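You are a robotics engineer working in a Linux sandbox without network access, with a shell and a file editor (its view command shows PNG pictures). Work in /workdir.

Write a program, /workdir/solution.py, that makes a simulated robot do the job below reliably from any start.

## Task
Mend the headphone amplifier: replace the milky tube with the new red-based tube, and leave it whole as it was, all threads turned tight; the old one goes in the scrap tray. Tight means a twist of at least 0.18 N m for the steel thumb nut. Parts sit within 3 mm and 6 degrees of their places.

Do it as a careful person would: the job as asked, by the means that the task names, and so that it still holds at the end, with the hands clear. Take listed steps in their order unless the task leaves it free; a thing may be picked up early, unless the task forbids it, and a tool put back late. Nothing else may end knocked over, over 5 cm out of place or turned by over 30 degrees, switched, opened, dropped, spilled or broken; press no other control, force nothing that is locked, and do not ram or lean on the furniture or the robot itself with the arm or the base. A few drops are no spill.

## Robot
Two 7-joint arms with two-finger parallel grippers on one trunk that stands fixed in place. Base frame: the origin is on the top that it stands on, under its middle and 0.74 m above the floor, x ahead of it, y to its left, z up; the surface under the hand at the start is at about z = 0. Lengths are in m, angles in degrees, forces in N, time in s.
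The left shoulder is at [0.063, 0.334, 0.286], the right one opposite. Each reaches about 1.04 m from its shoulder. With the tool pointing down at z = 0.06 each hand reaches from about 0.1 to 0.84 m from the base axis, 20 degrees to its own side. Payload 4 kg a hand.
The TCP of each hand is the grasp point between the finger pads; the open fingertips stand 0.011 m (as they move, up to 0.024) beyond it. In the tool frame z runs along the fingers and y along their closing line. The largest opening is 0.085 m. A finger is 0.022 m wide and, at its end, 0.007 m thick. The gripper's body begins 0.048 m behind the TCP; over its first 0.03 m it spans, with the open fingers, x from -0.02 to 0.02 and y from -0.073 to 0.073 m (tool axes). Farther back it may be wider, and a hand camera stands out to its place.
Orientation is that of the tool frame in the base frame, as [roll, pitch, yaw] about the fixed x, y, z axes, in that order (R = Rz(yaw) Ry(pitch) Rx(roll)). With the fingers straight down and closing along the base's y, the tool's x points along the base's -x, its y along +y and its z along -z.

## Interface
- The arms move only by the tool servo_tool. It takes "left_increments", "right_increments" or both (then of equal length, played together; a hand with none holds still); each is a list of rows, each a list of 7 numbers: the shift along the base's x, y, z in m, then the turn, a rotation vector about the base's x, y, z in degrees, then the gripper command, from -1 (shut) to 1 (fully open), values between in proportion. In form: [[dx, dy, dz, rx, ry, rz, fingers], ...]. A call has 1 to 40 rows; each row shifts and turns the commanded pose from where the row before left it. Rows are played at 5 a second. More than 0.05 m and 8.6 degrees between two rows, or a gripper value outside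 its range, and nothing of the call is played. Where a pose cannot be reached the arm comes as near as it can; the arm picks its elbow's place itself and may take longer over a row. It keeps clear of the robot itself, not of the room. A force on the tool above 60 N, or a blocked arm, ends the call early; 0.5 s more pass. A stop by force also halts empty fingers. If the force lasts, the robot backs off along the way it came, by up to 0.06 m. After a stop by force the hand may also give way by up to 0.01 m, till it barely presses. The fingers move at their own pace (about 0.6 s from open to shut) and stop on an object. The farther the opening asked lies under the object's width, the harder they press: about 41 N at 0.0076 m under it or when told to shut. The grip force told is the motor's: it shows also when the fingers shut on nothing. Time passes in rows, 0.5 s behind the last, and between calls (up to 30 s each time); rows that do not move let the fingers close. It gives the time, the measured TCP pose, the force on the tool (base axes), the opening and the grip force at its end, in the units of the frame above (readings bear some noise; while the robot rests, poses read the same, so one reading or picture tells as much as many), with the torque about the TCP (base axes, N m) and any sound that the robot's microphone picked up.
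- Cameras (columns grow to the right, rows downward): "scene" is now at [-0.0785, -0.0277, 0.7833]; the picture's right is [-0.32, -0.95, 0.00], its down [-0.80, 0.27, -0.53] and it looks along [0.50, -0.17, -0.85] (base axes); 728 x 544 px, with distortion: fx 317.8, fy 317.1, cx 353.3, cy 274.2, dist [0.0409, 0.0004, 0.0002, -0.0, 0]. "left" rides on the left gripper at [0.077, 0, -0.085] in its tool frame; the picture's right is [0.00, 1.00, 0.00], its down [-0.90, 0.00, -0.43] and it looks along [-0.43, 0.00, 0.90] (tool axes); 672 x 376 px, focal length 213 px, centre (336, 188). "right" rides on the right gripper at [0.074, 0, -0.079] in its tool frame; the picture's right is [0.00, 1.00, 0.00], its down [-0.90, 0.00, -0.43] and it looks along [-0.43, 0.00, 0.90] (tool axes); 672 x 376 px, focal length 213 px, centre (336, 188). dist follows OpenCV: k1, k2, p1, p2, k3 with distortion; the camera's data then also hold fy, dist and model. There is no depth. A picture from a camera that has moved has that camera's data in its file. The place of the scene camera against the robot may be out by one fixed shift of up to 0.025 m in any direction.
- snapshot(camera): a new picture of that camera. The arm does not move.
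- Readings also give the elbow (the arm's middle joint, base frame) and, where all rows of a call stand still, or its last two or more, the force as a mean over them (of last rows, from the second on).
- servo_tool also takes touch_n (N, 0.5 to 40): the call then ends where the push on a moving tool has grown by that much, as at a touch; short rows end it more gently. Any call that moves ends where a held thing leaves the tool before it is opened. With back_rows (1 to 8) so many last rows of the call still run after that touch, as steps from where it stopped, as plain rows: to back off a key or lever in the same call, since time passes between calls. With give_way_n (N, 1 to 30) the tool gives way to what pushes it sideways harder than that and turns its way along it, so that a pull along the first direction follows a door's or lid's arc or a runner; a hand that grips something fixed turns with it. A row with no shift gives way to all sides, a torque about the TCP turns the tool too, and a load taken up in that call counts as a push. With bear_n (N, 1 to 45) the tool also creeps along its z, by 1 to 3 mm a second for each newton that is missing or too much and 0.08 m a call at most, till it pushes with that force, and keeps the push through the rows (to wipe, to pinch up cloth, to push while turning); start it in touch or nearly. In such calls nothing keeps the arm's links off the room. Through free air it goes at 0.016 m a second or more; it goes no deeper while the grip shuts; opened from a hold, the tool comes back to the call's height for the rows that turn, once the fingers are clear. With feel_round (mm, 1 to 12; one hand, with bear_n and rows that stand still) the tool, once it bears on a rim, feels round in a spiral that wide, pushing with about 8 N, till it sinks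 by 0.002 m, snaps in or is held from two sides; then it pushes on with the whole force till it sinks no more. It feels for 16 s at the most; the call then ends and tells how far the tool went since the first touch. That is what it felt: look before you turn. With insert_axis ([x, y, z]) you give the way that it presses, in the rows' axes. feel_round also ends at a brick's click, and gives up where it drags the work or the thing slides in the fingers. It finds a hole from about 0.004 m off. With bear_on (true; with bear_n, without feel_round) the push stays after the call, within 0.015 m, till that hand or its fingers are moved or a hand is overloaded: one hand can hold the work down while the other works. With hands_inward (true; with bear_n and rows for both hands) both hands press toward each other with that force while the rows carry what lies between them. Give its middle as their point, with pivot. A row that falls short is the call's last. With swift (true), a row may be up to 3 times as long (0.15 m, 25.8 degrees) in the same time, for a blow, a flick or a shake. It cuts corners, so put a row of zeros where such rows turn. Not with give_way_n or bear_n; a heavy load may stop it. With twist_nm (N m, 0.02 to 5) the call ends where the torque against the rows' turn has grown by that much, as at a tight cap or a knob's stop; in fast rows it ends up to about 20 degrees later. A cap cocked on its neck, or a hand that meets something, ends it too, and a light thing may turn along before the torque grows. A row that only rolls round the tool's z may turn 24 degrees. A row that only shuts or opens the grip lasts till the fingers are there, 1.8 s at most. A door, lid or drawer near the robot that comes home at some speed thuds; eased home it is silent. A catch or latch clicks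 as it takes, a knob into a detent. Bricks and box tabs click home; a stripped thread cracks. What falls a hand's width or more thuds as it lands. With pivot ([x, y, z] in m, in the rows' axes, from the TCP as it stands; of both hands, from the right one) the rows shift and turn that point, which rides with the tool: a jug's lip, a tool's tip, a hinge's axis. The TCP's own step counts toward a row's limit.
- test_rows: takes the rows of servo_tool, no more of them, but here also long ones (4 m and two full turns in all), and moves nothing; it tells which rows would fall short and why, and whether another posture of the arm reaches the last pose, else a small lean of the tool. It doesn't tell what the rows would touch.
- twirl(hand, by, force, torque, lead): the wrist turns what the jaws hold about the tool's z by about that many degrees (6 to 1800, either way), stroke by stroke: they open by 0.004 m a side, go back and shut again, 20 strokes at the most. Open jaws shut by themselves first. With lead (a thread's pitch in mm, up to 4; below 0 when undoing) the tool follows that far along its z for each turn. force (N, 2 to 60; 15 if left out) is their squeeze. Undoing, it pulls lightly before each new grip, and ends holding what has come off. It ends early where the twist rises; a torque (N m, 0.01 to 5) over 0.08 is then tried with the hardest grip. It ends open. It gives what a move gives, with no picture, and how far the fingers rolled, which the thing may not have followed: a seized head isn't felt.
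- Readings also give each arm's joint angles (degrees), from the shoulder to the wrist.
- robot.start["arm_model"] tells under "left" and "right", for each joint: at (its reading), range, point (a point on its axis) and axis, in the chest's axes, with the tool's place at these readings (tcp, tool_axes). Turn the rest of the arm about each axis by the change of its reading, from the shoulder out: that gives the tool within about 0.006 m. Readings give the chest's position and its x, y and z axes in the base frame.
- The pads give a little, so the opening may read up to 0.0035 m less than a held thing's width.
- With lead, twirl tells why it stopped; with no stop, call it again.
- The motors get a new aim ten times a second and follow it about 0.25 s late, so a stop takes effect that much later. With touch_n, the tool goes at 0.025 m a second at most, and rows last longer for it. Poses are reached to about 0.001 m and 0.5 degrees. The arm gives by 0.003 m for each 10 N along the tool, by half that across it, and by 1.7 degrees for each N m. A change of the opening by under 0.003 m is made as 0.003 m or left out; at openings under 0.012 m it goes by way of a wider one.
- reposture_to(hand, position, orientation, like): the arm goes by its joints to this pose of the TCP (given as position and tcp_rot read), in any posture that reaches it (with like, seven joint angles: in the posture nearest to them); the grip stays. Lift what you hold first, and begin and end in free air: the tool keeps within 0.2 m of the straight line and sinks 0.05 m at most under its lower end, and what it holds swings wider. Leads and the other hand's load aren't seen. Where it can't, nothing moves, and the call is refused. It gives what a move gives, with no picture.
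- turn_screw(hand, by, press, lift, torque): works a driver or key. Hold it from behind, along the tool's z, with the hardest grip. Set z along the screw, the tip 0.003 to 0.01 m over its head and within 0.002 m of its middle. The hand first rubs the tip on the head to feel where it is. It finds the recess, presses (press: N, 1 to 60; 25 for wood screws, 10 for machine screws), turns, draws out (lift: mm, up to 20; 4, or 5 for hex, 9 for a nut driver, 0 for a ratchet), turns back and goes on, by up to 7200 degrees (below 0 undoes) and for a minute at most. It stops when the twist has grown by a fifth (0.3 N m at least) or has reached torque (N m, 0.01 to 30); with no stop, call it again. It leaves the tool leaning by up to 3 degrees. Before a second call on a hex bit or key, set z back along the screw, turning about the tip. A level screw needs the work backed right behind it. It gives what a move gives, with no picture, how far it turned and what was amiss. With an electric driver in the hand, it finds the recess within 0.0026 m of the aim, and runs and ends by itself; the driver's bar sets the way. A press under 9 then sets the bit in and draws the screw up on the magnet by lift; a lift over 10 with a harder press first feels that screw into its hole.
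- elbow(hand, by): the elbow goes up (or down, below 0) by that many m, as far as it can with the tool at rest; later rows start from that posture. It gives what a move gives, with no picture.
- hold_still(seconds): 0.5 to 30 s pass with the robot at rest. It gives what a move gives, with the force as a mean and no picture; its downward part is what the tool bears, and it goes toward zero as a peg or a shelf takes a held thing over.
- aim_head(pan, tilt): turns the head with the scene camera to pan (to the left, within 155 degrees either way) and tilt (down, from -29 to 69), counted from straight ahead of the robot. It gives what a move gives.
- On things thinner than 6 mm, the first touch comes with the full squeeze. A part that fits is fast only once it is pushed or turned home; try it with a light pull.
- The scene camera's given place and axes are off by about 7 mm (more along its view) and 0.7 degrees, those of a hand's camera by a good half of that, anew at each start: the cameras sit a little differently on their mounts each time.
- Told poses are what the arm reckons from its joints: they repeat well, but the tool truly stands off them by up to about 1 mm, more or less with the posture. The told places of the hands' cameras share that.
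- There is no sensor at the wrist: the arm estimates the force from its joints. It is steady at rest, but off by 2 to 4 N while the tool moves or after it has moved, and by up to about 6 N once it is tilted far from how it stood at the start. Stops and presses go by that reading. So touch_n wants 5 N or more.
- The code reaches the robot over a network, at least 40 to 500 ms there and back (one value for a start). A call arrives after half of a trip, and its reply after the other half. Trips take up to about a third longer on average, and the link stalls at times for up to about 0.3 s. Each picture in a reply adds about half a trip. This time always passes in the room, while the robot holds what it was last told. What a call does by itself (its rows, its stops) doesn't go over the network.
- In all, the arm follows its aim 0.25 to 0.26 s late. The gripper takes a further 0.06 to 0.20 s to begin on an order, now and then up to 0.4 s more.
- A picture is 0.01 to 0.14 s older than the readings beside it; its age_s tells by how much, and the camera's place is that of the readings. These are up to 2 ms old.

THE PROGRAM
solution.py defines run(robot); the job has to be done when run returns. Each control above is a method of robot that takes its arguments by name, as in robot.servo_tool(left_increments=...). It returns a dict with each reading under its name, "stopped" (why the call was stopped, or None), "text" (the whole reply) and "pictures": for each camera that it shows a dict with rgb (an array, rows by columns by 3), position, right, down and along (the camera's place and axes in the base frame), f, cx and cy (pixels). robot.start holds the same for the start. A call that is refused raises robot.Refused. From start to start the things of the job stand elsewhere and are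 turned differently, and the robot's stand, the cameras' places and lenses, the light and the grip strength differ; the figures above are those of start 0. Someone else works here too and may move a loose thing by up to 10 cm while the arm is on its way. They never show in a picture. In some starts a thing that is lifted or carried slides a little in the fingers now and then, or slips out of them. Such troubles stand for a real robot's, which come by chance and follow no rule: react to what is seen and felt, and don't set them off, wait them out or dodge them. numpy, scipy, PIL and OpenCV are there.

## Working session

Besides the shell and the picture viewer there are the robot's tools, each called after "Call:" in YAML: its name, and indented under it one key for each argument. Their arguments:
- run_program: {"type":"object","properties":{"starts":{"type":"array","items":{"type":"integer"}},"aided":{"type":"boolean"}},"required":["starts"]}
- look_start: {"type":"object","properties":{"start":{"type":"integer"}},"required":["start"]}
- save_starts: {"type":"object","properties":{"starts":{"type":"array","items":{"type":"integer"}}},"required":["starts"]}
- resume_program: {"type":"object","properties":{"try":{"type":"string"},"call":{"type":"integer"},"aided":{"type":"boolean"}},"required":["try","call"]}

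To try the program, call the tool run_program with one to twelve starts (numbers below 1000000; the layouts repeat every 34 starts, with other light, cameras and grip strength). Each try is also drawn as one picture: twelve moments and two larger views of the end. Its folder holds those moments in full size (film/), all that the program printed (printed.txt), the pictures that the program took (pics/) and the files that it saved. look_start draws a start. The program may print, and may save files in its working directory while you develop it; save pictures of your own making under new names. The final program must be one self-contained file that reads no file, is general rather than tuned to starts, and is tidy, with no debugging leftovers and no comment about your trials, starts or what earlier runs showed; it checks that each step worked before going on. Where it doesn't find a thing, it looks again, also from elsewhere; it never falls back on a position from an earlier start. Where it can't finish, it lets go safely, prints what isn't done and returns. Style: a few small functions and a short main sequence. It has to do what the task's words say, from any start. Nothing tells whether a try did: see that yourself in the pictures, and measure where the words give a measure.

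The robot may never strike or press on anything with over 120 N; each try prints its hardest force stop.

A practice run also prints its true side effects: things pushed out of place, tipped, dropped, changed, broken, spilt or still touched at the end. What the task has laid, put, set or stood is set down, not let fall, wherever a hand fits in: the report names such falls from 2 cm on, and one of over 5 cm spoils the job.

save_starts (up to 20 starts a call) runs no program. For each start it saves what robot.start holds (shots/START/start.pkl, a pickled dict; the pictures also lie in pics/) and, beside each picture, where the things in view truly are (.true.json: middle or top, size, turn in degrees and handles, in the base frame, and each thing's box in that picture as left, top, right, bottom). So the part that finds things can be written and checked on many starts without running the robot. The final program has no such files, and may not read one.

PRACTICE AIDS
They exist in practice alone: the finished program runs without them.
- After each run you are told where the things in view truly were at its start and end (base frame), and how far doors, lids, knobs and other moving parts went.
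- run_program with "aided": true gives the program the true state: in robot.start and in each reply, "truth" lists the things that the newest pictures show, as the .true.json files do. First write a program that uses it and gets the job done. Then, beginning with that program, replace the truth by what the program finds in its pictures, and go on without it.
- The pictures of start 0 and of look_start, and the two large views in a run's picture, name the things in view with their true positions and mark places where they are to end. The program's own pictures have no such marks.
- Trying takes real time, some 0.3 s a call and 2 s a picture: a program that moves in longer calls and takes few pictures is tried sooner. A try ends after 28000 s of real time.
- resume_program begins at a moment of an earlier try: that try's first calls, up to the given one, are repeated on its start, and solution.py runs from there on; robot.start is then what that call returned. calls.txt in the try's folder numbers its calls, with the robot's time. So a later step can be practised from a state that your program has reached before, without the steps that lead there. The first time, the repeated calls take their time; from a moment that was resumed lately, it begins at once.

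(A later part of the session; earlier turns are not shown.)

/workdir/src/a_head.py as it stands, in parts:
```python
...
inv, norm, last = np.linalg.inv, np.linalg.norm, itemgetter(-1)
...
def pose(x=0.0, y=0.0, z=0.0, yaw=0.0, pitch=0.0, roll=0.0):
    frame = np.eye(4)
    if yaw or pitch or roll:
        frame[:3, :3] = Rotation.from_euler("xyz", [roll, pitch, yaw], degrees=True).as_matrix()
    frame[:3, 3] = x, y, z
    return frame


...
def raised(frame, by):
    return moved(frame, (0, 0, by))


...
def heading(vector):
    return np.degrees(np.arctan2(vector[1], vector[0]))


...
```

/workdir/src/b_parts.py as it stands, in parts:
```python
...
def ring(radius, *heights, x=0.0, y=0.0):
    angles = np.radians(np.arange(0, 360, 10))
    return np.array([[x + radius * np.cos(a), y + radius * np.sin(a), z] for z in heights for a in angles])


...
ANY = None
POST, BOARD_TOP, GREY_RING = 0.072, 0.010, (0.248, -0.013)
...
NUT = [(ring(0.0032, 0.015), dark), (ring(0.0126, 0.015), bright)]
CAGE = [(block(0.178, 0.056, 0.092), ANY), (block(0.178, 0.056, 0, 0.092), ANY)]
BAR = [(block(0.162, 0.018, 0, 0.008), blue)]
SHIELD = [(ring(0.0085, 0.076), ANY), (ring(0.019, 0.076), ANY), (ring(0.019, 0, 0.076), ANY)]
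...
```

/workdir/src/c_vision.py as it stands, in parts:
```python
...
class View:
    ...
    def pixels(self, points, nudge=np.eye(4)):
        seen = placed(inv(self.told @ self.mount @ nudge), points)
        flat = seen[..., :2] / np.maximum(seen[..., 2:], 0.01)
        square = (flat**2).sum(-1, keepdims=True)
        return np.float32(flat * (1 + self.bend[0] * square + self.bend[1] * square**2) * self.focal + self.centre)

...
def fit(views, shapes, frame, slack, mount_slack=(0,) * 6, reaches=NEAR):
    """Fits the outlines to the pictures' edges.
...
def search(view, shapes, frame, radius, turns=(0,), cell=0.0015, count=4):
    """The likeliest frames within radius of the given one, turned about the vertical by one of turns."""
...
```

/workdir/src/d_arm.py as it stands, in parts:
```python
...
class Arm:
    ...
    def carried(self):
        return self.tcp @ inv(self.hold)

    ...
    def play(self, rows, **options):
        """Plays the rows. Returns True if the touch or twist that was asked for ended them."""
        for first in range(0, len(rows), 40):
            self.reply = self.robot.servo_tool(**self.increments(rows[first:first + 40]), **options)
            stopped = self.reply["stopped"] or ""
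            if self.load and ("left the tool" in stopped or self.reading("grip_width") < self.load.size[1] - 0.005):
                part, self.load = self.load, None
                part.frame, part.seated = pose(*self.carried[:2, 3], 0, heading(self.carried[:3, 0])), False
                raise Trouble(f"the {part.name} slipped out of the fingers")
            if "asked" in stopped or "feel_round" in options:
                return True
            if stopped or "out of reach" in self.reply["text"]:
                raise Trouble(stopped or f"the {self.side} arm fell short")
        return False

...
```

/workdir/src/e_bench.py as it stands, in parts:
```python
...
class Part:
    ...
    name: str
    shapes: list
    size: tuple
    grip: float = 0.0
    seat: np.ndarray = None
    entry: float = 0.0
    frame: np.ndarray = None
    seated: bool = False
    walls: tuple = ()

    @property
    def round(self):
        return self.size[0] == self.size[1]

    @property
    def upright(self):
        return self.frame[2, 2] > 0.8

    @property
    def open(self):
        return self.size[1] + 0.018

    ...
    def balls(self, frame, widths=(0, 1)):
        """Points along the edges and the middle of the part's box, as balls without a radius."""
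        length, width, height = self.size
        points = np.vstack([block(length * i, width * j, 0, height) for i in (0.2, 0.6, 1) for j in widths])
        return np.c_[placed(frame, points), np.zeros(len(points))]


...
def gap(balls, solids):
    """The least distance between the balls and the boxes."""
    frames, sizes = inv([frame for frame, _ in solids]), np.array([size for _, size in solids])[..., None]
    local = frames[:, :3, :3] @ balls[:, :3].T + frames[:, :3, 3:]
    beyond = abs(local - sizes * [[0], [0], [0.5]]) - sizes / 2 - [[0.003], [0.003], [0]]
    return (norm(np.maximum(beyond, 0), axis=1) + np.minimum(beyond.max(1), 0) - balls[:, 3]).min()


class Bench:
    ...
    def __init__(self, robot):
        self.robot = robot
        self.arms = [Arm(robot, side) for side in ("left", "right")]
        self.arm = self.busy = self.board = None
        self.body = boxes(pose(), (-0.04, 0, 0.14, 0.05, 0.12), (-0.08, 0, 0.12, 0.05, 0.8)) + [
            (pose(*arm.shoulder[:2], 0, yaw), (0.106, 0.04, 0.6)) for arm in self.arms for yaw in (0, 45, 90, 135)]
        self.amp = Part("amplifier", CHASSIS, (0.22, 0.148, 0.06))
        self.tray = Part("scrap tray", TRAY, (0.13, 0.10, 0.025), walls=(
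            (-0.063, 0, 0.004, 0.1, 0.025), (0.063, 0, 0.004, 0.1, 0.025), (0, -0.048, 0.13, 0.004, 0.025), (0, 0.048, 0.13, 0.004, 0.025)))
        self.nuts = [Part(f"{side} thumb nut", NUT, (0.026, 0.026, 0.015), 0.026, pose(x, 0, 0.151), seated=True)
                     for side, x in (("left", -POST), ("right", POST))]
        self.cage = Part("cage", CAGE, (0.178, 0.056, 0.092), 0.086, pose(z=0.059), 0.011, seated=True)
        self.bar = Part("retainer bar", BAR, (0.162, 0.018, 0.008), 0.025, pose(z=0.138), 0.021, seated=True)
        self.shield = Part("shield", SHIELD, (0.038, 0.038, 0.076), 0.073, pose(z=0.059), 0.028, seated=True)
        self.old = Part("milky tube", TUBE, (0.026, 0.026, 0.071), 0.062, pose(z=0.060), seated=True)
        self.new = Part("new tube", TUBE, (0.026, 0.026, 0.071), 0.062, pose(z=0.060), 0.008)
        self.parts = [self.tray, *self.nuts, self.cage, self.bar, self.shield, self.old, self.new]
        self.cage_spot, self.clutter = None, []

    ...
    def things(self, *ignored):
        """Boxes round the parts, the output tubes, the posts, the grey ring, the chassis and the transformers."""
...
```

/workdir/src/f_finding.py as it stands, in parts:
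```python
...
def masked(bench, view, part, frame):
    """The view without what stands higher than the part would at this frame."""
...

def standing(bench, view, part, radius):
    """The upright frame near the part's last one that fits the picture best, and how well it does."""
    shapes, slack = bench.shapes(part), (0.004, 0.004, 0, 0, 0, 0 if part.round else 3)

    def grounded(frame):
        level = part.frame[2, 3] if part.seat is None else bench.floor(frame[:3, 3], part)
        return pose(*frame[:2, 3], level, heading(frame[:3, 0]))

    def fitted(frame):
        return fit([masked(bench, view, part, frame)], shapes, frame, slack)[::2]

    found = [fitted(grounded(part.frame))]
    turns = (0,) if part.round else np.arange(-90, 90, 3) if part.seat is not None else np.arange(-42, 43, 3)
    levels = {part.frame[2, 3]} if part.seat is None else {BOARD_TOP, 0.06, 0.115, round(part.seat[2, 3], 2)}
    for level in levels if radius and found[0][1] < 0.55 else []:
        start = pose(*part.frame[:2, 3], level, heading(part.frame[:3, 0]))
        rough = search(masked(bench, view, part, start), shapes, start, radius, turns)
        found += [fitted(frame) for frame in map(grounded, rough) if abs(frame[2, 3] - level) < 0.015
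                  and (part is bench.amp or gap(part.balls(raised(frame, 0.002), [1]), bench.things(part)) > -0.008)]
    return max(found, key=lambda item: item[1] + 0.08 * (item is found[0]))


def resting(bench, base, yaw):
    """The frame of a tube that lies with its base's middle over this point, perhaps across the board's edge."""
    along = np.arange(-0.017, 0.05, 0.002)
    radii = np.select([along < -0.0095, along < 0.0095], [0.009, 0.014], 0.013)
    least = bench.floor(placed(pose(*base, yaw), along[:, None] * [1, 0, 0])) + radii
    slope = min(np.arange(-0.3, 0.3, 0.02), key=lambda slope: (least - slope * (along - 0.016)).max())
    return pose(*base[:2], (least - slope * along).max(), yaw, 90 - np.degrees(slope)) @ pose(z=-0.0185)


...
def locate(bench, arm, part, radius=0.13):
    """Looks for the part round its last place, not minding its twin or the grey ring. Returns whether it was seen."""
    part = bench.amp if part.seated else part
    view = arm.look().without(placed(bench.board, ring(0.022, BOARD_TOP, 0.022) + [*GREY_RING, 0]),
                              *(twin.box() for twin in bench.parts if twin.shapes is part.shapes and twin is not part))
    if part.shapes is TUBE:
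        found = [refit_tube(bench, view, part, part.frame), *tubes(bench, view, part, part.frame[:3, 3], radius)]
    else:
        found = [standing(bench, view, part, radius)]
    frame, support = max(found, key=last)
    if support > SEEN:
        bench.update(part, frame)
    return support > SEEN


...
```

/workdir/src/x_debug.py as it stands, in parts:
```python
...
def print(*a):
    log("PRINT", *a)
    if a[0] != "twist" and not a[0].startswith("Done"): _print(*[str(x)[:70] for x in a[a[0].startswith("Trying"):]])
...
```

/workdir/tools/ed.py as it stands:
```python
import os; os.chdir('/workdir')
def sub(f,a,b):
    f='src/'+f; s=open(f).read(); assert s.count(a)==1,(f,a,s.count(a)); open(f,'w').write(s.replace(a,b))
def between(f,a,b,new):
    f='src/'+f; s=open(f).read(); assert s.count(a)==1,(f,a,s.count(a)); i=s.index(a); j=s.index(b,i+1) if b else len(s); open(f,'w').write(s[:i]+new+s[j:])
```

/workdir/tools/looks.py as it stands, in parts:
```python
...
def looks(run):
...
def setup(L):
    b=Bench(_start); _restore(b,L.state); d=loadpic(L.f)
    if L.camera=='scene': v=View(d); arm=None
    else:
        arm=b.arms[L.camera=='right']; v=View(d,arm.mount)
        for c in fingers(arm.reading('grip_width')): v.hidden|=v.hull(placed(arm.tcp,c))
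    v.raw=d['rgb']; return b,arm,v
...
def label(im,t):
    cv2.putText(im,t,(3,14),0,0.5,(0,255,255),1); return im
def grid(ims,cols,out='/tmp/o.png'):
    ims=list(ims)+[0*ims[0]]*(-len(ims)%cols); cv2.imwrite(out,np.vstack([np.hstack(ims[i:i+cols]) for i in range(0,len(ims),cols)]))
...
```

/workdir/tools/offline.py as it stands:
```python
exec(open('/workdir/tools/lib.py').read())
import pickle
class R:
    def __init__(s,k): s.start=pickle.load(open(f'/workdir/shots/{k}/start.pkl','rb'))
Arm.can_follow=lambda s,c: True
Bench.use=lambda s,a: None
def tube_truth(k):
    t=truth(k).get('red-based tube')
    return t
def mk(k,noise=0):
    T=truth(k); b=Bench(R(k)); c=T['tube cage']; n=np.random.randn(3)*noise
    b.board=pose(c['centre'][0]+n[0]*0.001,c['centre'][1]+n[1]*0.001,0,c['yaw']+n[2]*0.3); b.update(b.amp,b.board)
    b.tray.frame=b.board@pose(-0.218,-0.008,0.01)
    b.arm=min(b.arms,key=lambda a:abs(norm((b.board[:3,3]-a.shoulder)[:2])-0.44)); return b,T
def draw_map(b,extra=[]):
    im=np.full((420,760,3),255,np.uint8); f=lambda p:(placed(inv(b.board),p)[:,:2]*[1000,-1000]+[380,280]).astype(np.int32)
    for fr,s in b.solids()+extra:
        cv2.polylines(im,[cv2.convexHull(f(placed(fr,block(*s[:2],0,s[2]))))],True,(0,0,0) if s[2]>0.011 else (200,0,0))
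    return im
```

```bash
cd /workdir && tools/lg.sh 047_start45 5 170 | cut -c1-190 | head -24; echo ----; tools/lg.sh 047_start42 5 170 | cut -c1-190 | head -24; echo ---; tools/lg.sh 047_start42 17 170 | grep -n "PRINT\|took\|twist\|let go\|free? False\|standing right" | cut -c1-150 | tail -50; cat tools/lg.sh
```

```text
[267] STEP 5 transfer right thumb nut
[267] plan left right thumb nut on_the_mat 0.85 plain -140.0 175.0 10.0 / 0 0 -0 hold 0.0 0.0 26.0 / 180 0 0 cpu 1.2
[273] #17 standing amplifier sup 0.76 -0.3 -0.5 0.0 / 0 0 0 err [ 0.3 -0.2 -0.5] yaw 0.4 
[276] #18 standing amplifier sup 0.78 -0.1 -0.8 0.0 / 0 0 0 err [-0. -0.4 -0.5] yaw 0.3 
[280] took 0.0261 39.8 q [ 89. 35. 22. 84. -14. 64. 25.] F [ 0.5 -0.6 1.2]
[369] free? False 0.1819 [ 3.8 -4. -7.9]
[380] free? False 0.1835 [ -0.3 -5.7 -11.6]
[388] free? True 0.1895 [-0.9 -1.8 -0.1]
[395] slide servo_tool right thumb nut [ -26. -26. -130.] tilt 90 z 0.202
[395] ! servo_tool ['stopped in row 7 (left hand): the held thing left the tool; the commanded pose is now the measured one'] [0.2655, -0.0706, 0.2207] [-0.8, -1.4, 1.4] 
[395] PRINT Trying again: the right thumb nut slipped out of the fingers
[395] #19 standing right thumb nut sup 0.26 91.8 96.9 60.0 / 0 0 54 err [ 39.9 -95.2 -4.5] tilt 90 
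[395] STEP 6 transfer cage
[395] plan left cage on_the_mat 0.85 plain 115.0 160.0 10.0 / 0 0 -0 hold 0.0 0.0 86.0 / 180 0 0 
[399] #20 standing amplifier sup 0.82 0.5 -2.1 0.0 / 0 0 0 err [-0.3 -1. -0.5] yaw 0.3 
[400] #21 standing amplifier sup 0.80 0.5 -1.9 0.0 / 0 0 0 err [-0.2 -0.9 -0.5] yaw 0.4 
[405] took 0.0561 40.4 q [ 76. 29. 2. 100. -1. 51. 17.] F [ 1. -1.2 -0.1]
[411] slide servo_tool cage [-0. -0. -5.] tilt 0 z 0.241
[418] push True from 115.4 160.9 100.2 / -0 -0 -0 to 114.6 162.0 14.7 / 0 0 0 F [-1.4 0.2 0.6]
[418] let go cage 114.2 160.7 14.7 / 0 0 0 F [-1.4 0.2 0.6] w 0.0561
[421] #22 standing cage sup 0.56 114.5 162.4 10.0 / 0 0 0 err [ 2.4 -0.8 0. ] yaw 0.2 
[421] STEP 7 transfer retainer bar
[421] plan left retainer bar on_the_mat 0.85 plain 0.1 76.1 115.0 / 0 0 0 hold 0.0 0.0 25.0 / 180 0 0 
[424] #23 standing amplifier sup 0.73 0.2 -2.2 0.0 / 0 0 0 err [-0.4 -0.7 -0.5] yaw 0.3 
----
[272] STEP 5 transfer right thumb nut
[272] plan right right thumb nut on_the_mat 0.85 plain -260.0 175.0 10.0 / 0 0 0 hold 0.0 0.0 26.0 / 180 0 180 cpu 1.1
[281] #14 standing amplifier sup 0.81 -0.4 -0.1 0.0 / 0 0 0 err [ 0.8 -0.7 -0.5] yaw 0.0 
[285] #15 standing amplifier sup 0.83 -0.3 0.2 0.0 / 0 0 0 err [ 0.6 -0.9 -0.5] yaw 0.1 
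[291] took 0.0258 29.8 q [ 47. 16. 3. 114. -1. 50. -88.] F [-1.4 1.7 2.2]
[374] free? False 0.1835 [-4.5 5. -9.5]
[383] free? True 0.1881 [-2.4 1.6 -1.2]
[390] slide servo_tool right thumb nut [-45. 20. -80.] tilt 180 z 0.202
[390] ! servo_tool ['stopped in row 7 (right hand): the held thing left the tool; the commanded pose is now the measured one'] [0.3446, -0.1762, 0.2206] [-2.2, 3.6, -1.4]
[390] PRINT Trying again: the right thumb nut slipped out of the fingers
[390] #16 standing right thumb nut sup 0.61 28.8 63.6 115.0 / 0 0 131 err [0.8 1.5 0.5] tilt 180 
[390] STEP 6 transfer cage
[390] plan right cage on_the_mat 0.85 plain 175.0 55.0 10.0 / 0 0 90 hold 0.0 0.0 86.0 / 180 0 180 
[396] #17 standing amplifier sup 0.82 -0.8 -0.1 0.0 / 0 0 0 err [ 1.1 -0. -0.5] yaw 0.0 
[398] #18 standing amplifier sup 0.82 -0.7 0.2 0.0 / 0 0 0 err [ 0.8 -0.2 -0.5] yaw 0.0 
[402] took 0.0559 34.2 q [ 33. 20. -0. 115. 0. 44. -78.] F [-2. 2.2 2.2]
[416] push True from 174.4 55.1 99.7 / 0 0 90 to 175.6 54.1 10.3 / -0 0 90 F [-1.9 1.5 0.2]
[416] let go cage 174.9 54.4 10.3 / -0 0 90 F [-1.9 1.5 0.2] w 0.0559
[419] #19 standing cage sup 0.79 175.2 55.2 10.0 / 0 0 90 err [ 0.2 -0.1 0. ] yaw -0.4 
[419] STEP 7 transfer retainer bar
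[419] plan right retainer bar on_the_mat 0.85 plain -170.0 190.0 10.0 / 0 0 0 hold 0.0 0.0 25.0 / 180 0 0 
[425] #20 standing amplifier sup 0.72 -0.2 0.5 0.0 / 0 0 -0 err [ 0.2 0. -0.5] yaw -0.1 
[426] #21 standing amplifier sup 0.71 0.2 0.4 0.0 / 0 0 -0 err [-0. 0.4 -0.5] yaw -0.1 
[433] took 0.0179 29.8 q [ 14. 20. -24. 114. 11. 48. 91.] F [ 0.1 0.8 -1.1]
---
3:[844] #62 standing right thumb nut sup 0.65 28.1 57.7 115.0 / 0 0 131 err [0.5 1.2 0.5] tilt 180 
4:[846] #63 standing right thumb nut sup 0.45 27.8 56.8 115.0 / 0 0 131 err [1.3 1.6 0.5] tilt 180 
5:[851] took 0.0258 34.1 q [ 8. 18. -35. 125. 16. 41. 3.] F [-1.3 1.2 2.1]
56:[955] PRINT Trying again: the right thumb nut slipped out of the fingers
57:[955] #72 standing right thumb nut sup 0.32 64.6 -6.4 151.0 / 0 0 -127 err [-3.1 3.4 -4.5] tilt 158 
59:[965] #73 standing right thumb nut sup 0.44 58.2 -8.4 151.0 / 0 0 -127 err [ 2.9 0.2 -4.5] tilt 158 
60:[967] #74 standing right thumb nut sup 0.43 57.9 -8.6 151.0 / 0 0 -127 err [ 3.1 0.1 -4.5] tilt 158 
61:[971] took 0.0255 29.4 q [ 39. 18. -3. 112. 1. 50. -35.] F [-1.8 2.9 2.9]
163:[1166] PRINT Trying again: the right thumb nut does not catch its thread
168:[1181] let go right thumb nut -215.2 129.7 11.2 / -0 0 -90 F [-1.5 0.6 1.7] w 0.0251
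169:[1184] #90 standing right thumb nut sup 0.63 -215.4 136.6 10.0 / 0 0 -90 err [ 0.9 1.2 -0.5] tilt 180 
171:[1188] #91 standing right thumb nut sup 0.59 -215.6 136.0 10.0 / 0 0 -90 err [ 1.5 1.5 -0.5] tilt 180 
172:[1191] #92 standing right thumb nut sup 0.60 -215.4 136.2 10.0 / 0 0 -90 err [ 1.2 1.5 -0.5] tilt 180 
173:[1200] took 0.0251 25.6 q [-10. 35. -2. 121. 2. 24. 51.] F [-1.1 1.8 0.3]
238:[1329] PRINT Trying again: the right thumb nut slipped out of the fingers
239:[1329] #103 standing right thumb nut sup 0.33 73.4 9.7 151.0 / 0 0 24 err [-4.7 2.1 -5.5] tilt 153 
241:[1335] #104 standing right thumb nut sup 0.36 73.2 7.9 151.0 / 0 0 24 err [-3.3 3.2 -5.5] tilt 153 
242:[1337] #105 standing right thumb nut sup 0.37 73.3 7.8 151.0 / 0 0 24 err [-3.3 3.4 -5.5] tilt 153 
243:[1343] took 0.0277 42.4 q [ 19. 19. -33. 114. 13. 51. 70.] F [-1.2 2.6 1.5]
344:[1542] PRINT Trying again: the right thumb nut does not catch its thread
349:[1558] let go right thumb nut -215.1 129.9 7.6 / -0 0 -60 F [-1.3 1.3 2.1] w 0.0251
350:[1561] #121 standing right thumb nut sup 0.63 -215.2 131.8 10.0 / 0 0 -60 err [ 1.1 1.7 -0.5] tilt 180 
352:[1566] #122 standing right thumb nut sup 0.57 -214.6 132.2 10.0 / 0 0 -60 err [ 0.4 2. -0.5] tilt 180 
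353:[1567] #123 standing right thumb nut sup 0.64 -213.9 131.1 10.0 / 0 0 -60 err [ 0.7 3.2 -0.5] tilt 180 
354:[1574] took 0.0251 25.6 q [ -8. 35. -2. 121. 2. 24. 80.] F [-1.5 0.9 2. ]
455:[1769] PRINT Trying again: the right thumb nut does not catch its thread
460:[1784] let go right thumb nut -215.2 129.2 12.0 / 0 -0 -30 F [-2.2 0.4 1.8] w 0.0251
461:[1787] #139 standing right thumb nut sup 0.62 -216.5 131.2 10.0 / 0 0 -30 err [-0.5 1.3 -0.5] tilt 180 
463:[1790] #140 standing right thumb nut sup 0.63 -216.5 131.0 10.0 / 0 0 -30 err [-0.4 1.4 -0.5] tilt 180 
464:[1793] #141 standing right thumb nut sup 0.62 -215.8 130.2 10.0 / 0 0 -30 err [-0.3 2.4 -0.5] tilt 180 
465:[1803] took 0.0251 25.5 q [-19. 36. -16. 120. 21. 26. 92.] F [-2.6 2.4 -0.5]
516:[1906] free? False 0.1803 [ 2.2 -4.4 -6.2]
517:[1906] let go right thumb nut 69.5 1.2 154.3 / -0 -0 154 F [ 2.2 -4.4 -6.2] w 0.0251
521:[1926] twist mean -0.06 top 0.01
523:[1942] twist mean -0.04 top 0.04
525:[2021] twist mean -0.00 top 0.08
526:[2037] twist mean -0.06 top 0.01
527:[2052] twist mean -0.00 top 0.10
528:[2069] twist mean -0.02 top 0.04
529:[2085] twist mean -0.04 top 0.06
530:[2100] twist mean -0.00 top 0.05
531:[2115] twist mean -0.03 top 0.06
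532:[2133] twist mean -0.02 top 0.07
533:[2151] twist mean -0.01 top 0.07
534:[2151] let go right thumb nut 70.9 -1.1 149.7 / 0 0 141 F [-2. 2.6 1.1] w 0.0251
535:[2153] PRINT Not done: the right thumb nut does not get tight
#!/bin/sh
# usage: lg.sh run [from-step] ; compact log
awk -v s="${2:-0}" '/ STEP /{n=$3} n>=s' /workdir/runs/$1/log.txt | sed 's/  */ /g; s/(1 is at the shoulder)//; s/None None None//' | cut -c1-${3:-170}
```

```bash
cd /workdir && for f in runs/0*/log.txt; do grep -H -B3 "PRINT.*slipped out" $f | grep "slide\|slipped" | sed 's/runs\///; s/\/log.txt//; s/  */ /g' | cut -c1-140 | head -2; done | head -60; echo; ls runs | wc -l; for f in runs/04[0-9]*/log.txt; do n=$(grep -c " slide " $f); echo -n "$(basename $(dirname $f)):$n "; done
```

```text
028_start0:[63] PRINT Not done: the new tube slipped out of the fingers
028_start1:[582] PRINT Not done: the cage slipped out of the fingers
029_start1:[612] PRINT Trying again: the cage slipped out of the fingers
038_start27-[80] slide servo_tool new tube [ 6. 5. -25.] tilt 92 z 0.039
038_start27:[80] PRINT Trying again: the new tube slipped out of the fingers
039_start8-[369] slide servo_tool right thumb nut [ 21. -12. -184.] tilt 0 z 0.202
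039_start8:[369] PRINT Trying again: the right thumb nut slipped out of the fingers
040_start9-[91] slide servo_tool new tube [ 10. 4. -22.] tilt 98 z 0.045
040_start9:[91] PRINT Trying again: the new tube slipped out of the fingers
043_start24-[269] slide servo_tool left thumb nut [ -1. 1. -31.] tilt 0 z 0.195
043_start24:[269] PRINT Trying again: the left thumb nut slipped out of the fingers
046_start9-[874] slide servo_tool left thumb nut [ -1. 10. -109.] tilt 0 z 0.127
046_start9:[874] PRINT Trying again: the left thumb nut slipped out of the fingers
047_start42-[390] slide servo_tool right thumb nut [-45. 20. -80.] tilt 180 z 0.202
047_start42:[390] PRINT Trying again: the right thumb nut slipped out of the fingers
047_start45-[395] slide servo_tool right thumb nut [ -26. -26. -130.] tilt 90 z 0.202
047_start45:[395] PRINT Trying again: the right thumb nut slipped out of the fingers

139
040_start0:1 040_start1:1 040_start10:0 040_start14:1 040_start18:2 040_start21:0 040_start22:0 040_start3:0 040_start4:2 040_start5:3 040_start6:0 040_start9:1 041_start4:0 042_start4:0 043_start18:0 043_start24:4 043_start25:0 043_start26:3 043_start27:11 043_start28:0 043_start29:0 043_start30:2 043_start31:0 043_start32:1 043_start33:0 043_start6:0 044_start27:3 045_start26:0 046_start24:0 046_start29:0 046_start34:1 046_start35:6 046_start36:0 046_start37:1 046_start38:0 046_start39:0 046_start40:9 046_start41:0 046_start8:1 046_start9:1 047_start29:0 047_start40:2 047_start42:210 047_start43:0 047_start44:0 047_start45:2 047_start46:0 047_start47:3 047_start48:0 047_start49:0 047_start50:0 047_start51:0 
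```

```bash
cd /workdir && for f in runs/0{38,39,40,43,46,47}*/log.txt; do grep -H " slide " $f | head -6 | sed 's/runs\///; s/\/log.txt//; s/  */ /g; s/slide servo_tool//' | awk -F: '{printf "%s%s; ", (NR==1?$1" ":""), $2} END{if(NR)print ""}' | cut -c1-420; done
```

```text
038_start27 [80]  new tube [ 6. 5. -25.] tilt 92 z 0.039; 
039_start13 [773]  left thumb nut [-2. -2. 2.] tilt 0 z 0.156; 
039_start19 [533]  new tube [-1. 0. -5.] tilt 0 z 0.231; 
039_start20 [248] slide elbow left thumb nut [-1. 3. 0.] tilt 0 z 0.203; 
039_start23 [410]  cage [-0. 0. -3.] tilt 0 z 0.146; 
039_start8 [103]  new tube [-1. -0. -3.] tilt 1 z 0.237; [369]  right thumb nut [ 21. -12. -184.] tilt 0 z 0.202; [577]  retainer bar [ -7. -6. -81.] tilt 0 z 0.199; [590]  retainer bar [ 0. -0. -4.] tilt 1 z 0.2; [619]  cage [-1. -0. -3.] tilt 0 z 0.241; [937]  right thumb nut [1. 3. 1.] tilt 0 z 0.157; 
040_start0 [261]  left thumb nut [-1. 1. -3.] tilt 0 z 0.203; 
040_start1 [459]  right thumb nut [-0. -1. -3.] tilt 0 z 0.202; 
040_start14 [1024]  right thumb nut [-3. 1. -1.] tilt 0 z 0.159; 
040_start18 [301]  left thumb nut [-3. -1. 1.] tilt 0 z 0.165; [310]  left thumb nut [ 0. -2. 1.] tilt 1 z 0.202; 
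040_start4 [657]  shield [-1. 2. 2.] tilt 0 z 0.133; [776]  shield [-2. 2. 2.] tilt 0 z 0.133; 
040_start5 [449]  right thumb nut [-0. -1. -5.] tilt 0 z 0.202; [717]  cage [ 0. 0. -3.] tilt 0 z 0.241; [1063]  right thumb nut [-2. 2. 1.] tilt 0 z 0.157; 
040_start9 [91]  new tube [ 10. 4. -22.] tilt 98 z 0.045; 
043_start24 [269]  left thumb nut [ -1. 1. -31.] tilt 0 z 0.195; [286]  left thumb nut [3. 2. 6.] tilt 0 z 0.184; [290]  left thumb nut [ 1. -2. 6.] tilt 0 z 0.203; [671]  cage [ 14. -1. -119.] tilt 0 z 0.175; 
043_start26 [117]  new tube [-3. -1. 1.] tilt 92 z 0.039; [128]  new tube [ 2. -3. 1.] tilt 91 z 0.242; [1124]  right thumb nut [-4. 0. 2.] tilt 0 z 0.157; 
043_start27 [266]  left thumb nut [ 0. 1. -3.] tilt 0 z 0.202; [437]  cage [-1. 1. -7.] tilt 0 z 0.063; [543]  new tube [ 1. 1. -4.] tilt 0 z 0.23; [555]  new tube [ 1. 1. -3.] tilt 0 z 0.112; [579]  new tube [ 1. 2. -2.] tilt 4 z 0.109; [591]  new tube [ 0. 3. -2.] tilt 12 z 0.105; 
043_start30 [928]  left thumb nut [ 3. -1. 1.] tilt 0 z 0.157; [1100]  right thumb nut [-3. -0. -0.] tilt 0 z 0.158; 
043_start32 [1126]  right thumb nut [-2. 2. 1.] tilt 0 z 0.157; 
046_start34 [582]  new tube [-1. 1. -3.] tilt 0 z 0.23; 
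046_start35 [245]  new tube [-1. -1. -6.] tilt 1 z 0.136; [399] slide elbow left thumb nut [-1. 0. -3.] tilt 1 z 0.202; [403]  left thumb nut [-1. 1. -7.] tilt 0 z 0.203; [757]  new tube [-2. 2. -2.] tilt 0 z 0.21; [1271]  right thumb nut [-3. -1. 1.] tilt 0 z 0.157; [1297]  right thumb nut [-4. 0. 1.] tilt 0 z 0.158; 
046_start37 [790]  left thumb nut [3. 1. 1.] tilt 0 z 0.157; 
046_start40 [205]  new tube [1. 3. 1.] tilt 90 z 0.049; [214]  new tube [-3. 1. 0.] tilt 89 z 0.24; [663]  new tube [ 2. -0. -4.] tilt 0 z 0.07; [678]  new tube [ 1. -2. -3.] tilt 0 z 0.111; [683]  new tube [ 1. -1. -3.] tilt 0 z 0.118; [690]  new tube [ 1. -1. -3.] tilt 0 z 0.117; 
046_start8 [666]  left thumb nut [-2. 3. 1.] tilt 0 z 0.203; 
046_start9 [874]  left thumb nut [ -1. 10. -109.] tilt 0 z 0.127; 
047_start40 [106]  new tube [-3. 1. 1.] tilt 90 z 0.24; [1007]  right thumb nut [-3. 1. 1.] tilt 0 z 0.157; 
047_start42 [390]  right thumb nut [-45. 20. -80.] tilt 180 z 0.202; [837]  left thumb nut [-2. -2. 1.] tilt 0 z 0.157; [869]  right thumb nut [-0. 3. -0.] tilt 180 z 0.179; [873]  right thumb nut [ 2. -1. -0.] tilt 179 z 0.178; [876]  right thumb nut [ 3. -1. -1.] tilt 179 z 0.174; [883]  right thumb nut [-1. 2. -0.] tilt 178 z 0.166; 
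047_start45 [395]  right thumb nut [ -26. -26. -130.] tilt 90 z 0.202; [411]  cage [-0. -0. -5.] tilt 0 z 0.241; 
047_start47 [78]  new tube [-2. 0. -5.] tilt 1 z 0.238; [360]  right thumb nut [-0. 1. 3.] tilt 0 z 0.108; [790]  left thumb nut [ 1. -3. 1.] tilt 0 z 0.157; 
```

```bash
cd /workdir && grep -A6 -B4 "retainer bar \[ *-7" runs/039_start8/log.txt | sed 's/  */ /g' | cut -c1-200; echo; grep -A6 -B4 "cage \[ *14" runs/043_start24/log.txt | sed 's/  */ /g' | cut -c1-200; grep -h "PRINT Trying" runs/0{39,40,43,46,47}*/log.txt | sed 's/.*again: //' | sort | uniq -c | sort -rn
```

```text
[569] #44 standing retainer bar sup 0.81 -0.2 78.4 115.0 / 0 0 -0 err [-0.8 0.4 1. ] yaw -0.6 
[570] #45 standing retainer bar sup 0.83 -0.4 78.2 115.0 / 0 0 -0 err [-0.5 0.4 1. ] yaw -0.5 
[574] took 0.0179 22.9 q [ 9. 15. -25. 128. 10. 39. 94.] F [-0.6 0.7 -0.1]
[574] #46 held retainer bar d 0.0 -0.1 25.5 / -180 0 -0 err [-0.6 0.3 1. ] yaw -0.7 w 0.0179
[577] slide servo_tool retainer bar [ -7. -6. -81.] tilt 0 z 0.199
[577] ! servo_tool ['stopped in row 3 (right hand): the held thing left the tool; the commanded pose is now the measured one'] [0.3096, -0.186, 0.2203] [0.7, 0.9, -0.3] 0.0099
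[577] PRINT Trying again: the retainer bar slipped out of the fingers
[577] #47 standing retainer bar sup 0.77 1.4 88.2 115.0 / 0 0 1 err [-0.8 0.6 1. ] yaw 0.6 cpu 2.3
[577] plan right retainer bar in_its_seat 0.85 -1.1 -0.4 138.0 / 0 0 -0 hold 0.0 0.0 25.0 / 180 0 0 
[581] #48 standing retainer bar sup 0.69 1.5 88.6 115.0 / 0 0 0 err [-1.3 0.4 1. ] yaw 0.1 
[582] #49 standing retainer bar sup 0.79 1.6 88.4 115.0 / 0 0 0 err [-1.1 0.6 1. ] yaw -0.1 

[660] #56 standing cage sup 0.56 114.1 159.5 10.0 / 0 0 0 err [0.1 0.4 0. ] yaw 0.4 
[662] #57 standing cage sup 0.83 114.4 159.4 10.0 / 0 0 0 err [-0.1 0. -0. ] yaw 0.3 
[668] took 0.0562 32.9 q [62. 52. -2. 65. 1. 63. 26.] F [0.8 0.3 6.2]
[668] #58 held cage d -0.8 0.5 86.9 / 180 -0 0 err [-1.2 -0.1 -0. ] yaw 0.3 w 0.0562
[671] slide servo_tool cage [ 14. -1. -119.] tilt 0 z 0.175
[671] ! servo_tool ['stopped in row 5 (left hand): the held thing left the tool; the commanded pose is now the measured one'] [0.3422, -0.2147, 0.216] [-0.8, -1.7, 0.0] 0.0479
[671] PRINT Trying again: the cage slipped out of the fingers
[671] #59 standing cage sup 0.83 114.7 173.4 10.0 / 0 0 0 err [-0. -0.2 -0. ] yaw 0.4 cpu 4.9
[671] plan left cage in_its_seat 0.85 None 
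[671] plan left cage in_its_seat 0.97 None 
[671] plan left cage on_the_mat 0.85 None 
     18 there is no way to move the cage
     18 the new tube was not found
     12 there is no way to move the right thumb nut
      7 there is no way to move the new tube
      5 the right thumb nut slipped out of the fingers
      3 the right thumb nut does not catch its thread
      3 the left thumb nut is not where it was
      3 the cage is not where it was
      2 the shield does not go into its place
      2 the right thumb nut is not where it was
      2 the left thumb nut slipped out of the fingers
      1 the shield is not where it was
      1 the right thumb nut does not come to rest where it should
      1 the retainer bar slipped out of the fingers
      1 the new tube slipped out of the fingers
      1 the new tube does not go into its place
      1 the fingers missed the left thumb nut
      1 the cage slipped out of the fingers
```

```bash
cd /workdir && cat > /tmp/t3.py <<'E'
exec(open('/workdir/tools/looks.py').read())
ims=[]
for run,ns in (('047_start42',(16,62,63,90,91,92,104,105)),('047_start45',(19,20,23,24,64,65,66,68))):
    Ls=looks(run)
    for n in ns:
        L=Ls[n-1]; b,arm,v=setup(L)
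        ts=[t for t in L.truth if t['name']=='steel thumb nut' and t['tilt']>20]
        if not ts: ims.append(np.zeros((240,240,3),np.uint8)); continue
        p=v.pixels(np.array([ts[0]['centre']]))[0]
        im=cv2.getRectSubPix(v.raw[:,:,::-1].copy(),(80,80),(float(p[0]),float(p[1])))
        ims.append(label(cv2.resize(im,(240,240),interpolation=cv2.INTER_CUBIC),f'{run[-2:]} {n} t{ts[0]["tilt"]}'))
print(ts)
grid(ims,4)
E
python3 /tmp/t3.py
```

```text
[{'name': 'steel thumb nut', 'centre': [0.239, -0.097, 0.072], 'size': [0.026, 0.026, 0.015], 'yaw': 164.0, 'tilt': 90, 'foot_top_z': [0.056, 0.088]}]
```

View /tmp/o.png

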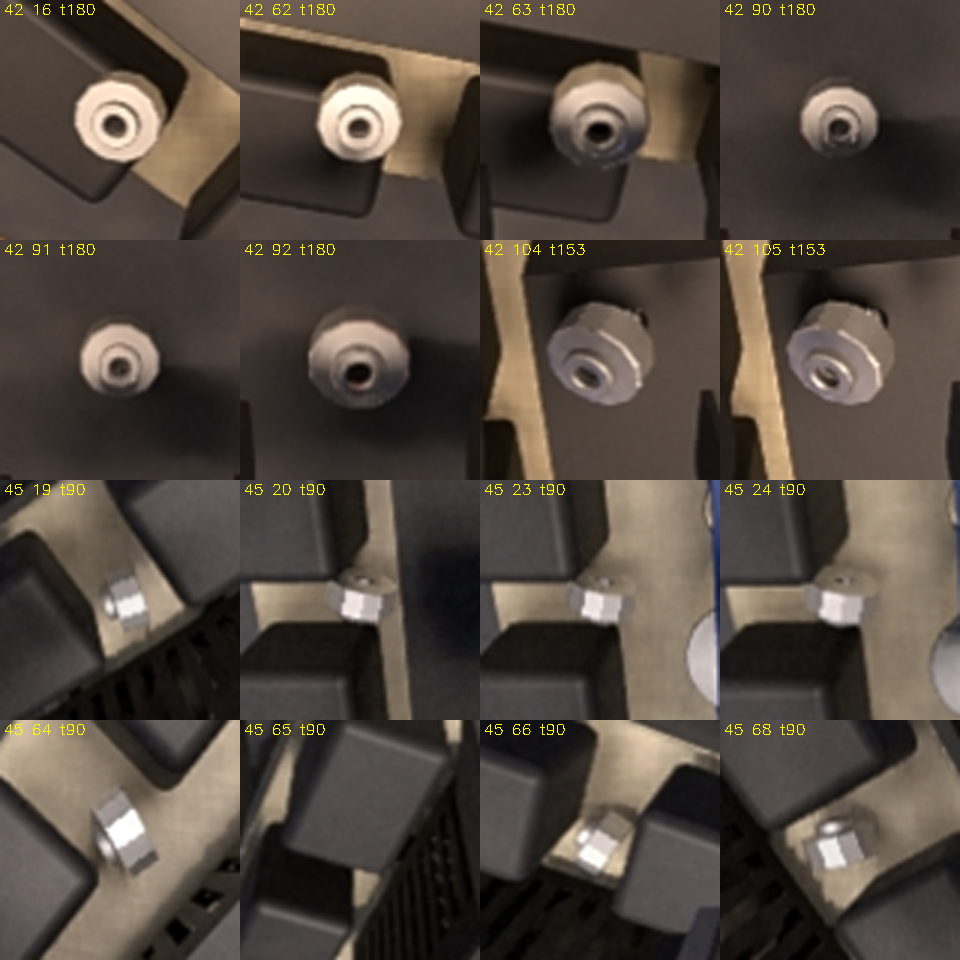

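```bash
cd /workdir && cp -r src old/src_047 && python3 - <<'E'
exec(open('tools/ed.py').read())
sub('b_parts.py','''CAGE = [(block''','''TUMBLED_NUT = ((90, [(ring(0.0126, 0.004, 0.015), ANY), (ring(0.006, 0, 0.004), ANY)]),
               (180, [(ring(0.0032, 0, 0.0001), dark), (ring(0.006, 0, 0.0001), ANY), (ring(0.0126, 0.004, 0.0041), bright)]))
CAGE = [(block''')
sub('b_parts.py','''DOME = ''','''TUMBLED_SHIELD = ((90, [SHIELD[0], SHIELD[2]]), (180, [(ring(0.019, 0, 0.0001), ANY), SHIELD[2]]))
DOME = ''')
sub('e_bench.py','''    walls: tuple = ()
''','''    fallen: bool = False
    tumbled: tuple = ()
    walls: tuple = ()
''')
sub('e_bench.py','''    @property
    def upright(self):
        return self.frame[2, 2] > 0.8
''','''    @property
    def tilt(self):
        return 90 * round(np.arccos(np.clip(self.frame[2, 2], -1, 1)) / (np.pi / 2))
''')
sub('e_bench.py','pose(x, 0, 0.151), seated=True)','pose(x, 0, 0.151), seated=True, tumbled=TUMBLED_NUT)')
sub('e_bench.py','0.028, seated=True)','0.028, seated=True, tumbled=TUMBLED_SHIELD)')
sub('d_arm.py','''                part.frame, part.seated = pose(*self.carried[:2, 3], 0, heading(self.carried[:3, 0])), False
''','''                part.frame, part.seated, part.fallen = pose(*self.carried[:2, 3], 0, heading(self.carried[:3, 0])), False, True
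''')
between('f_finding.py','def standing(','def resting(','''def standing(bench, view, part, radius, tilt=0, shapes=None):
    """The frame with this tilt, near the part's last one, that fits the picture best, and how well it does."""
    shapes, lies, middle = shapes or bench.shapes(part), tilt == 90, pose(z=part.size[2] / 2)
    slack = (0, 0.004, 0.004, 6, 0, 0) if lies else (0.004, 0.004, 0, 0, 0, 0 if part.round else 3)

    def floor(frame):
        return part.frame[2, 3] if part.seat is None else bench.floor((frame @ middle)[:3, 3], part)

    def grounded(frame, level):
        yaw = heading(frame[:3, 2] if lies else frame[:3, 0] * np.sign(frame[2, 2]))
        return pose(*(frame @ middle)[:2, 3], level + part.size[0 if lies else 2] / 2, yaw, tilt) @ inv(middle)

    def fitted(frame):
        frame = grounded(frame, floor(frame))
        return fit([masked(bench, view, part, frame)], shapes, frame, slack)[::2]

    found = [fitted(part.frame)]
    turns = np.arange(0, 360, 10) if lies else (0,) if part.round else np.arange(-42, 43, 3) if part.seat is None else np.arange(-90, 90, 3)
    levels = {part.frame[2, 3]} if part.seat is None else {BOARD_TOP, 0.06, 0.115, round(part.seat[2, 3], 2)}
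    for level in levels if radius and found[0][1] < 0.55 else []:
        start = grounded(part.frame, level)
        found += [fitted(frame) for frame in search(masked(bench, view, part, start), shapes, start, radius, turns)
                  if abs(floor(frame) - level) < 0.015
                  and (part is bench.amp or gap(part.balls(raised(frame, 0.002), [1]), bench.things(part)) > -0.008)]
    return max(found, key=lambda item: item[1] + 0.08 * (item is found[0]))


''')
sub('f_finding.py','''        found = [standing(bench, view, part, radius)]
''','''        found = [standing(bench, view, part, radius, *way) for way in ((), *part.tumbled * part.fallen)]
''')
E
grep -n "upright" src/*.py | grep -v '"""'
```

```text
src/g_handling.py:51:    if part.upright:
src/g_handling.py:118:    if part.upright:
src/g_handling.py:139:    for _ in range(1 + part.upright):
src/g_handling.py:142:        if not seen or norm(shift) > (0.008 if part.upright else 0.018) or norm(turn) > 15:
src/g_handling.py:144:        if not part.upright:
src/g_handling.py:150:    if not -0.0045 < arm.grip(part.shut) - part.size[1] < (0.0045 if part.upright else 0.011):
src/h_main.py:43:        if not (locate(bench, bench.busy, thing) and thing.upright):
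src/h_main.py:50:    return part.upright and not (abs(placed(inv(bench.amp.frame), points)[:, :2]) < [0.11, 0.045]).all(1).any()
```

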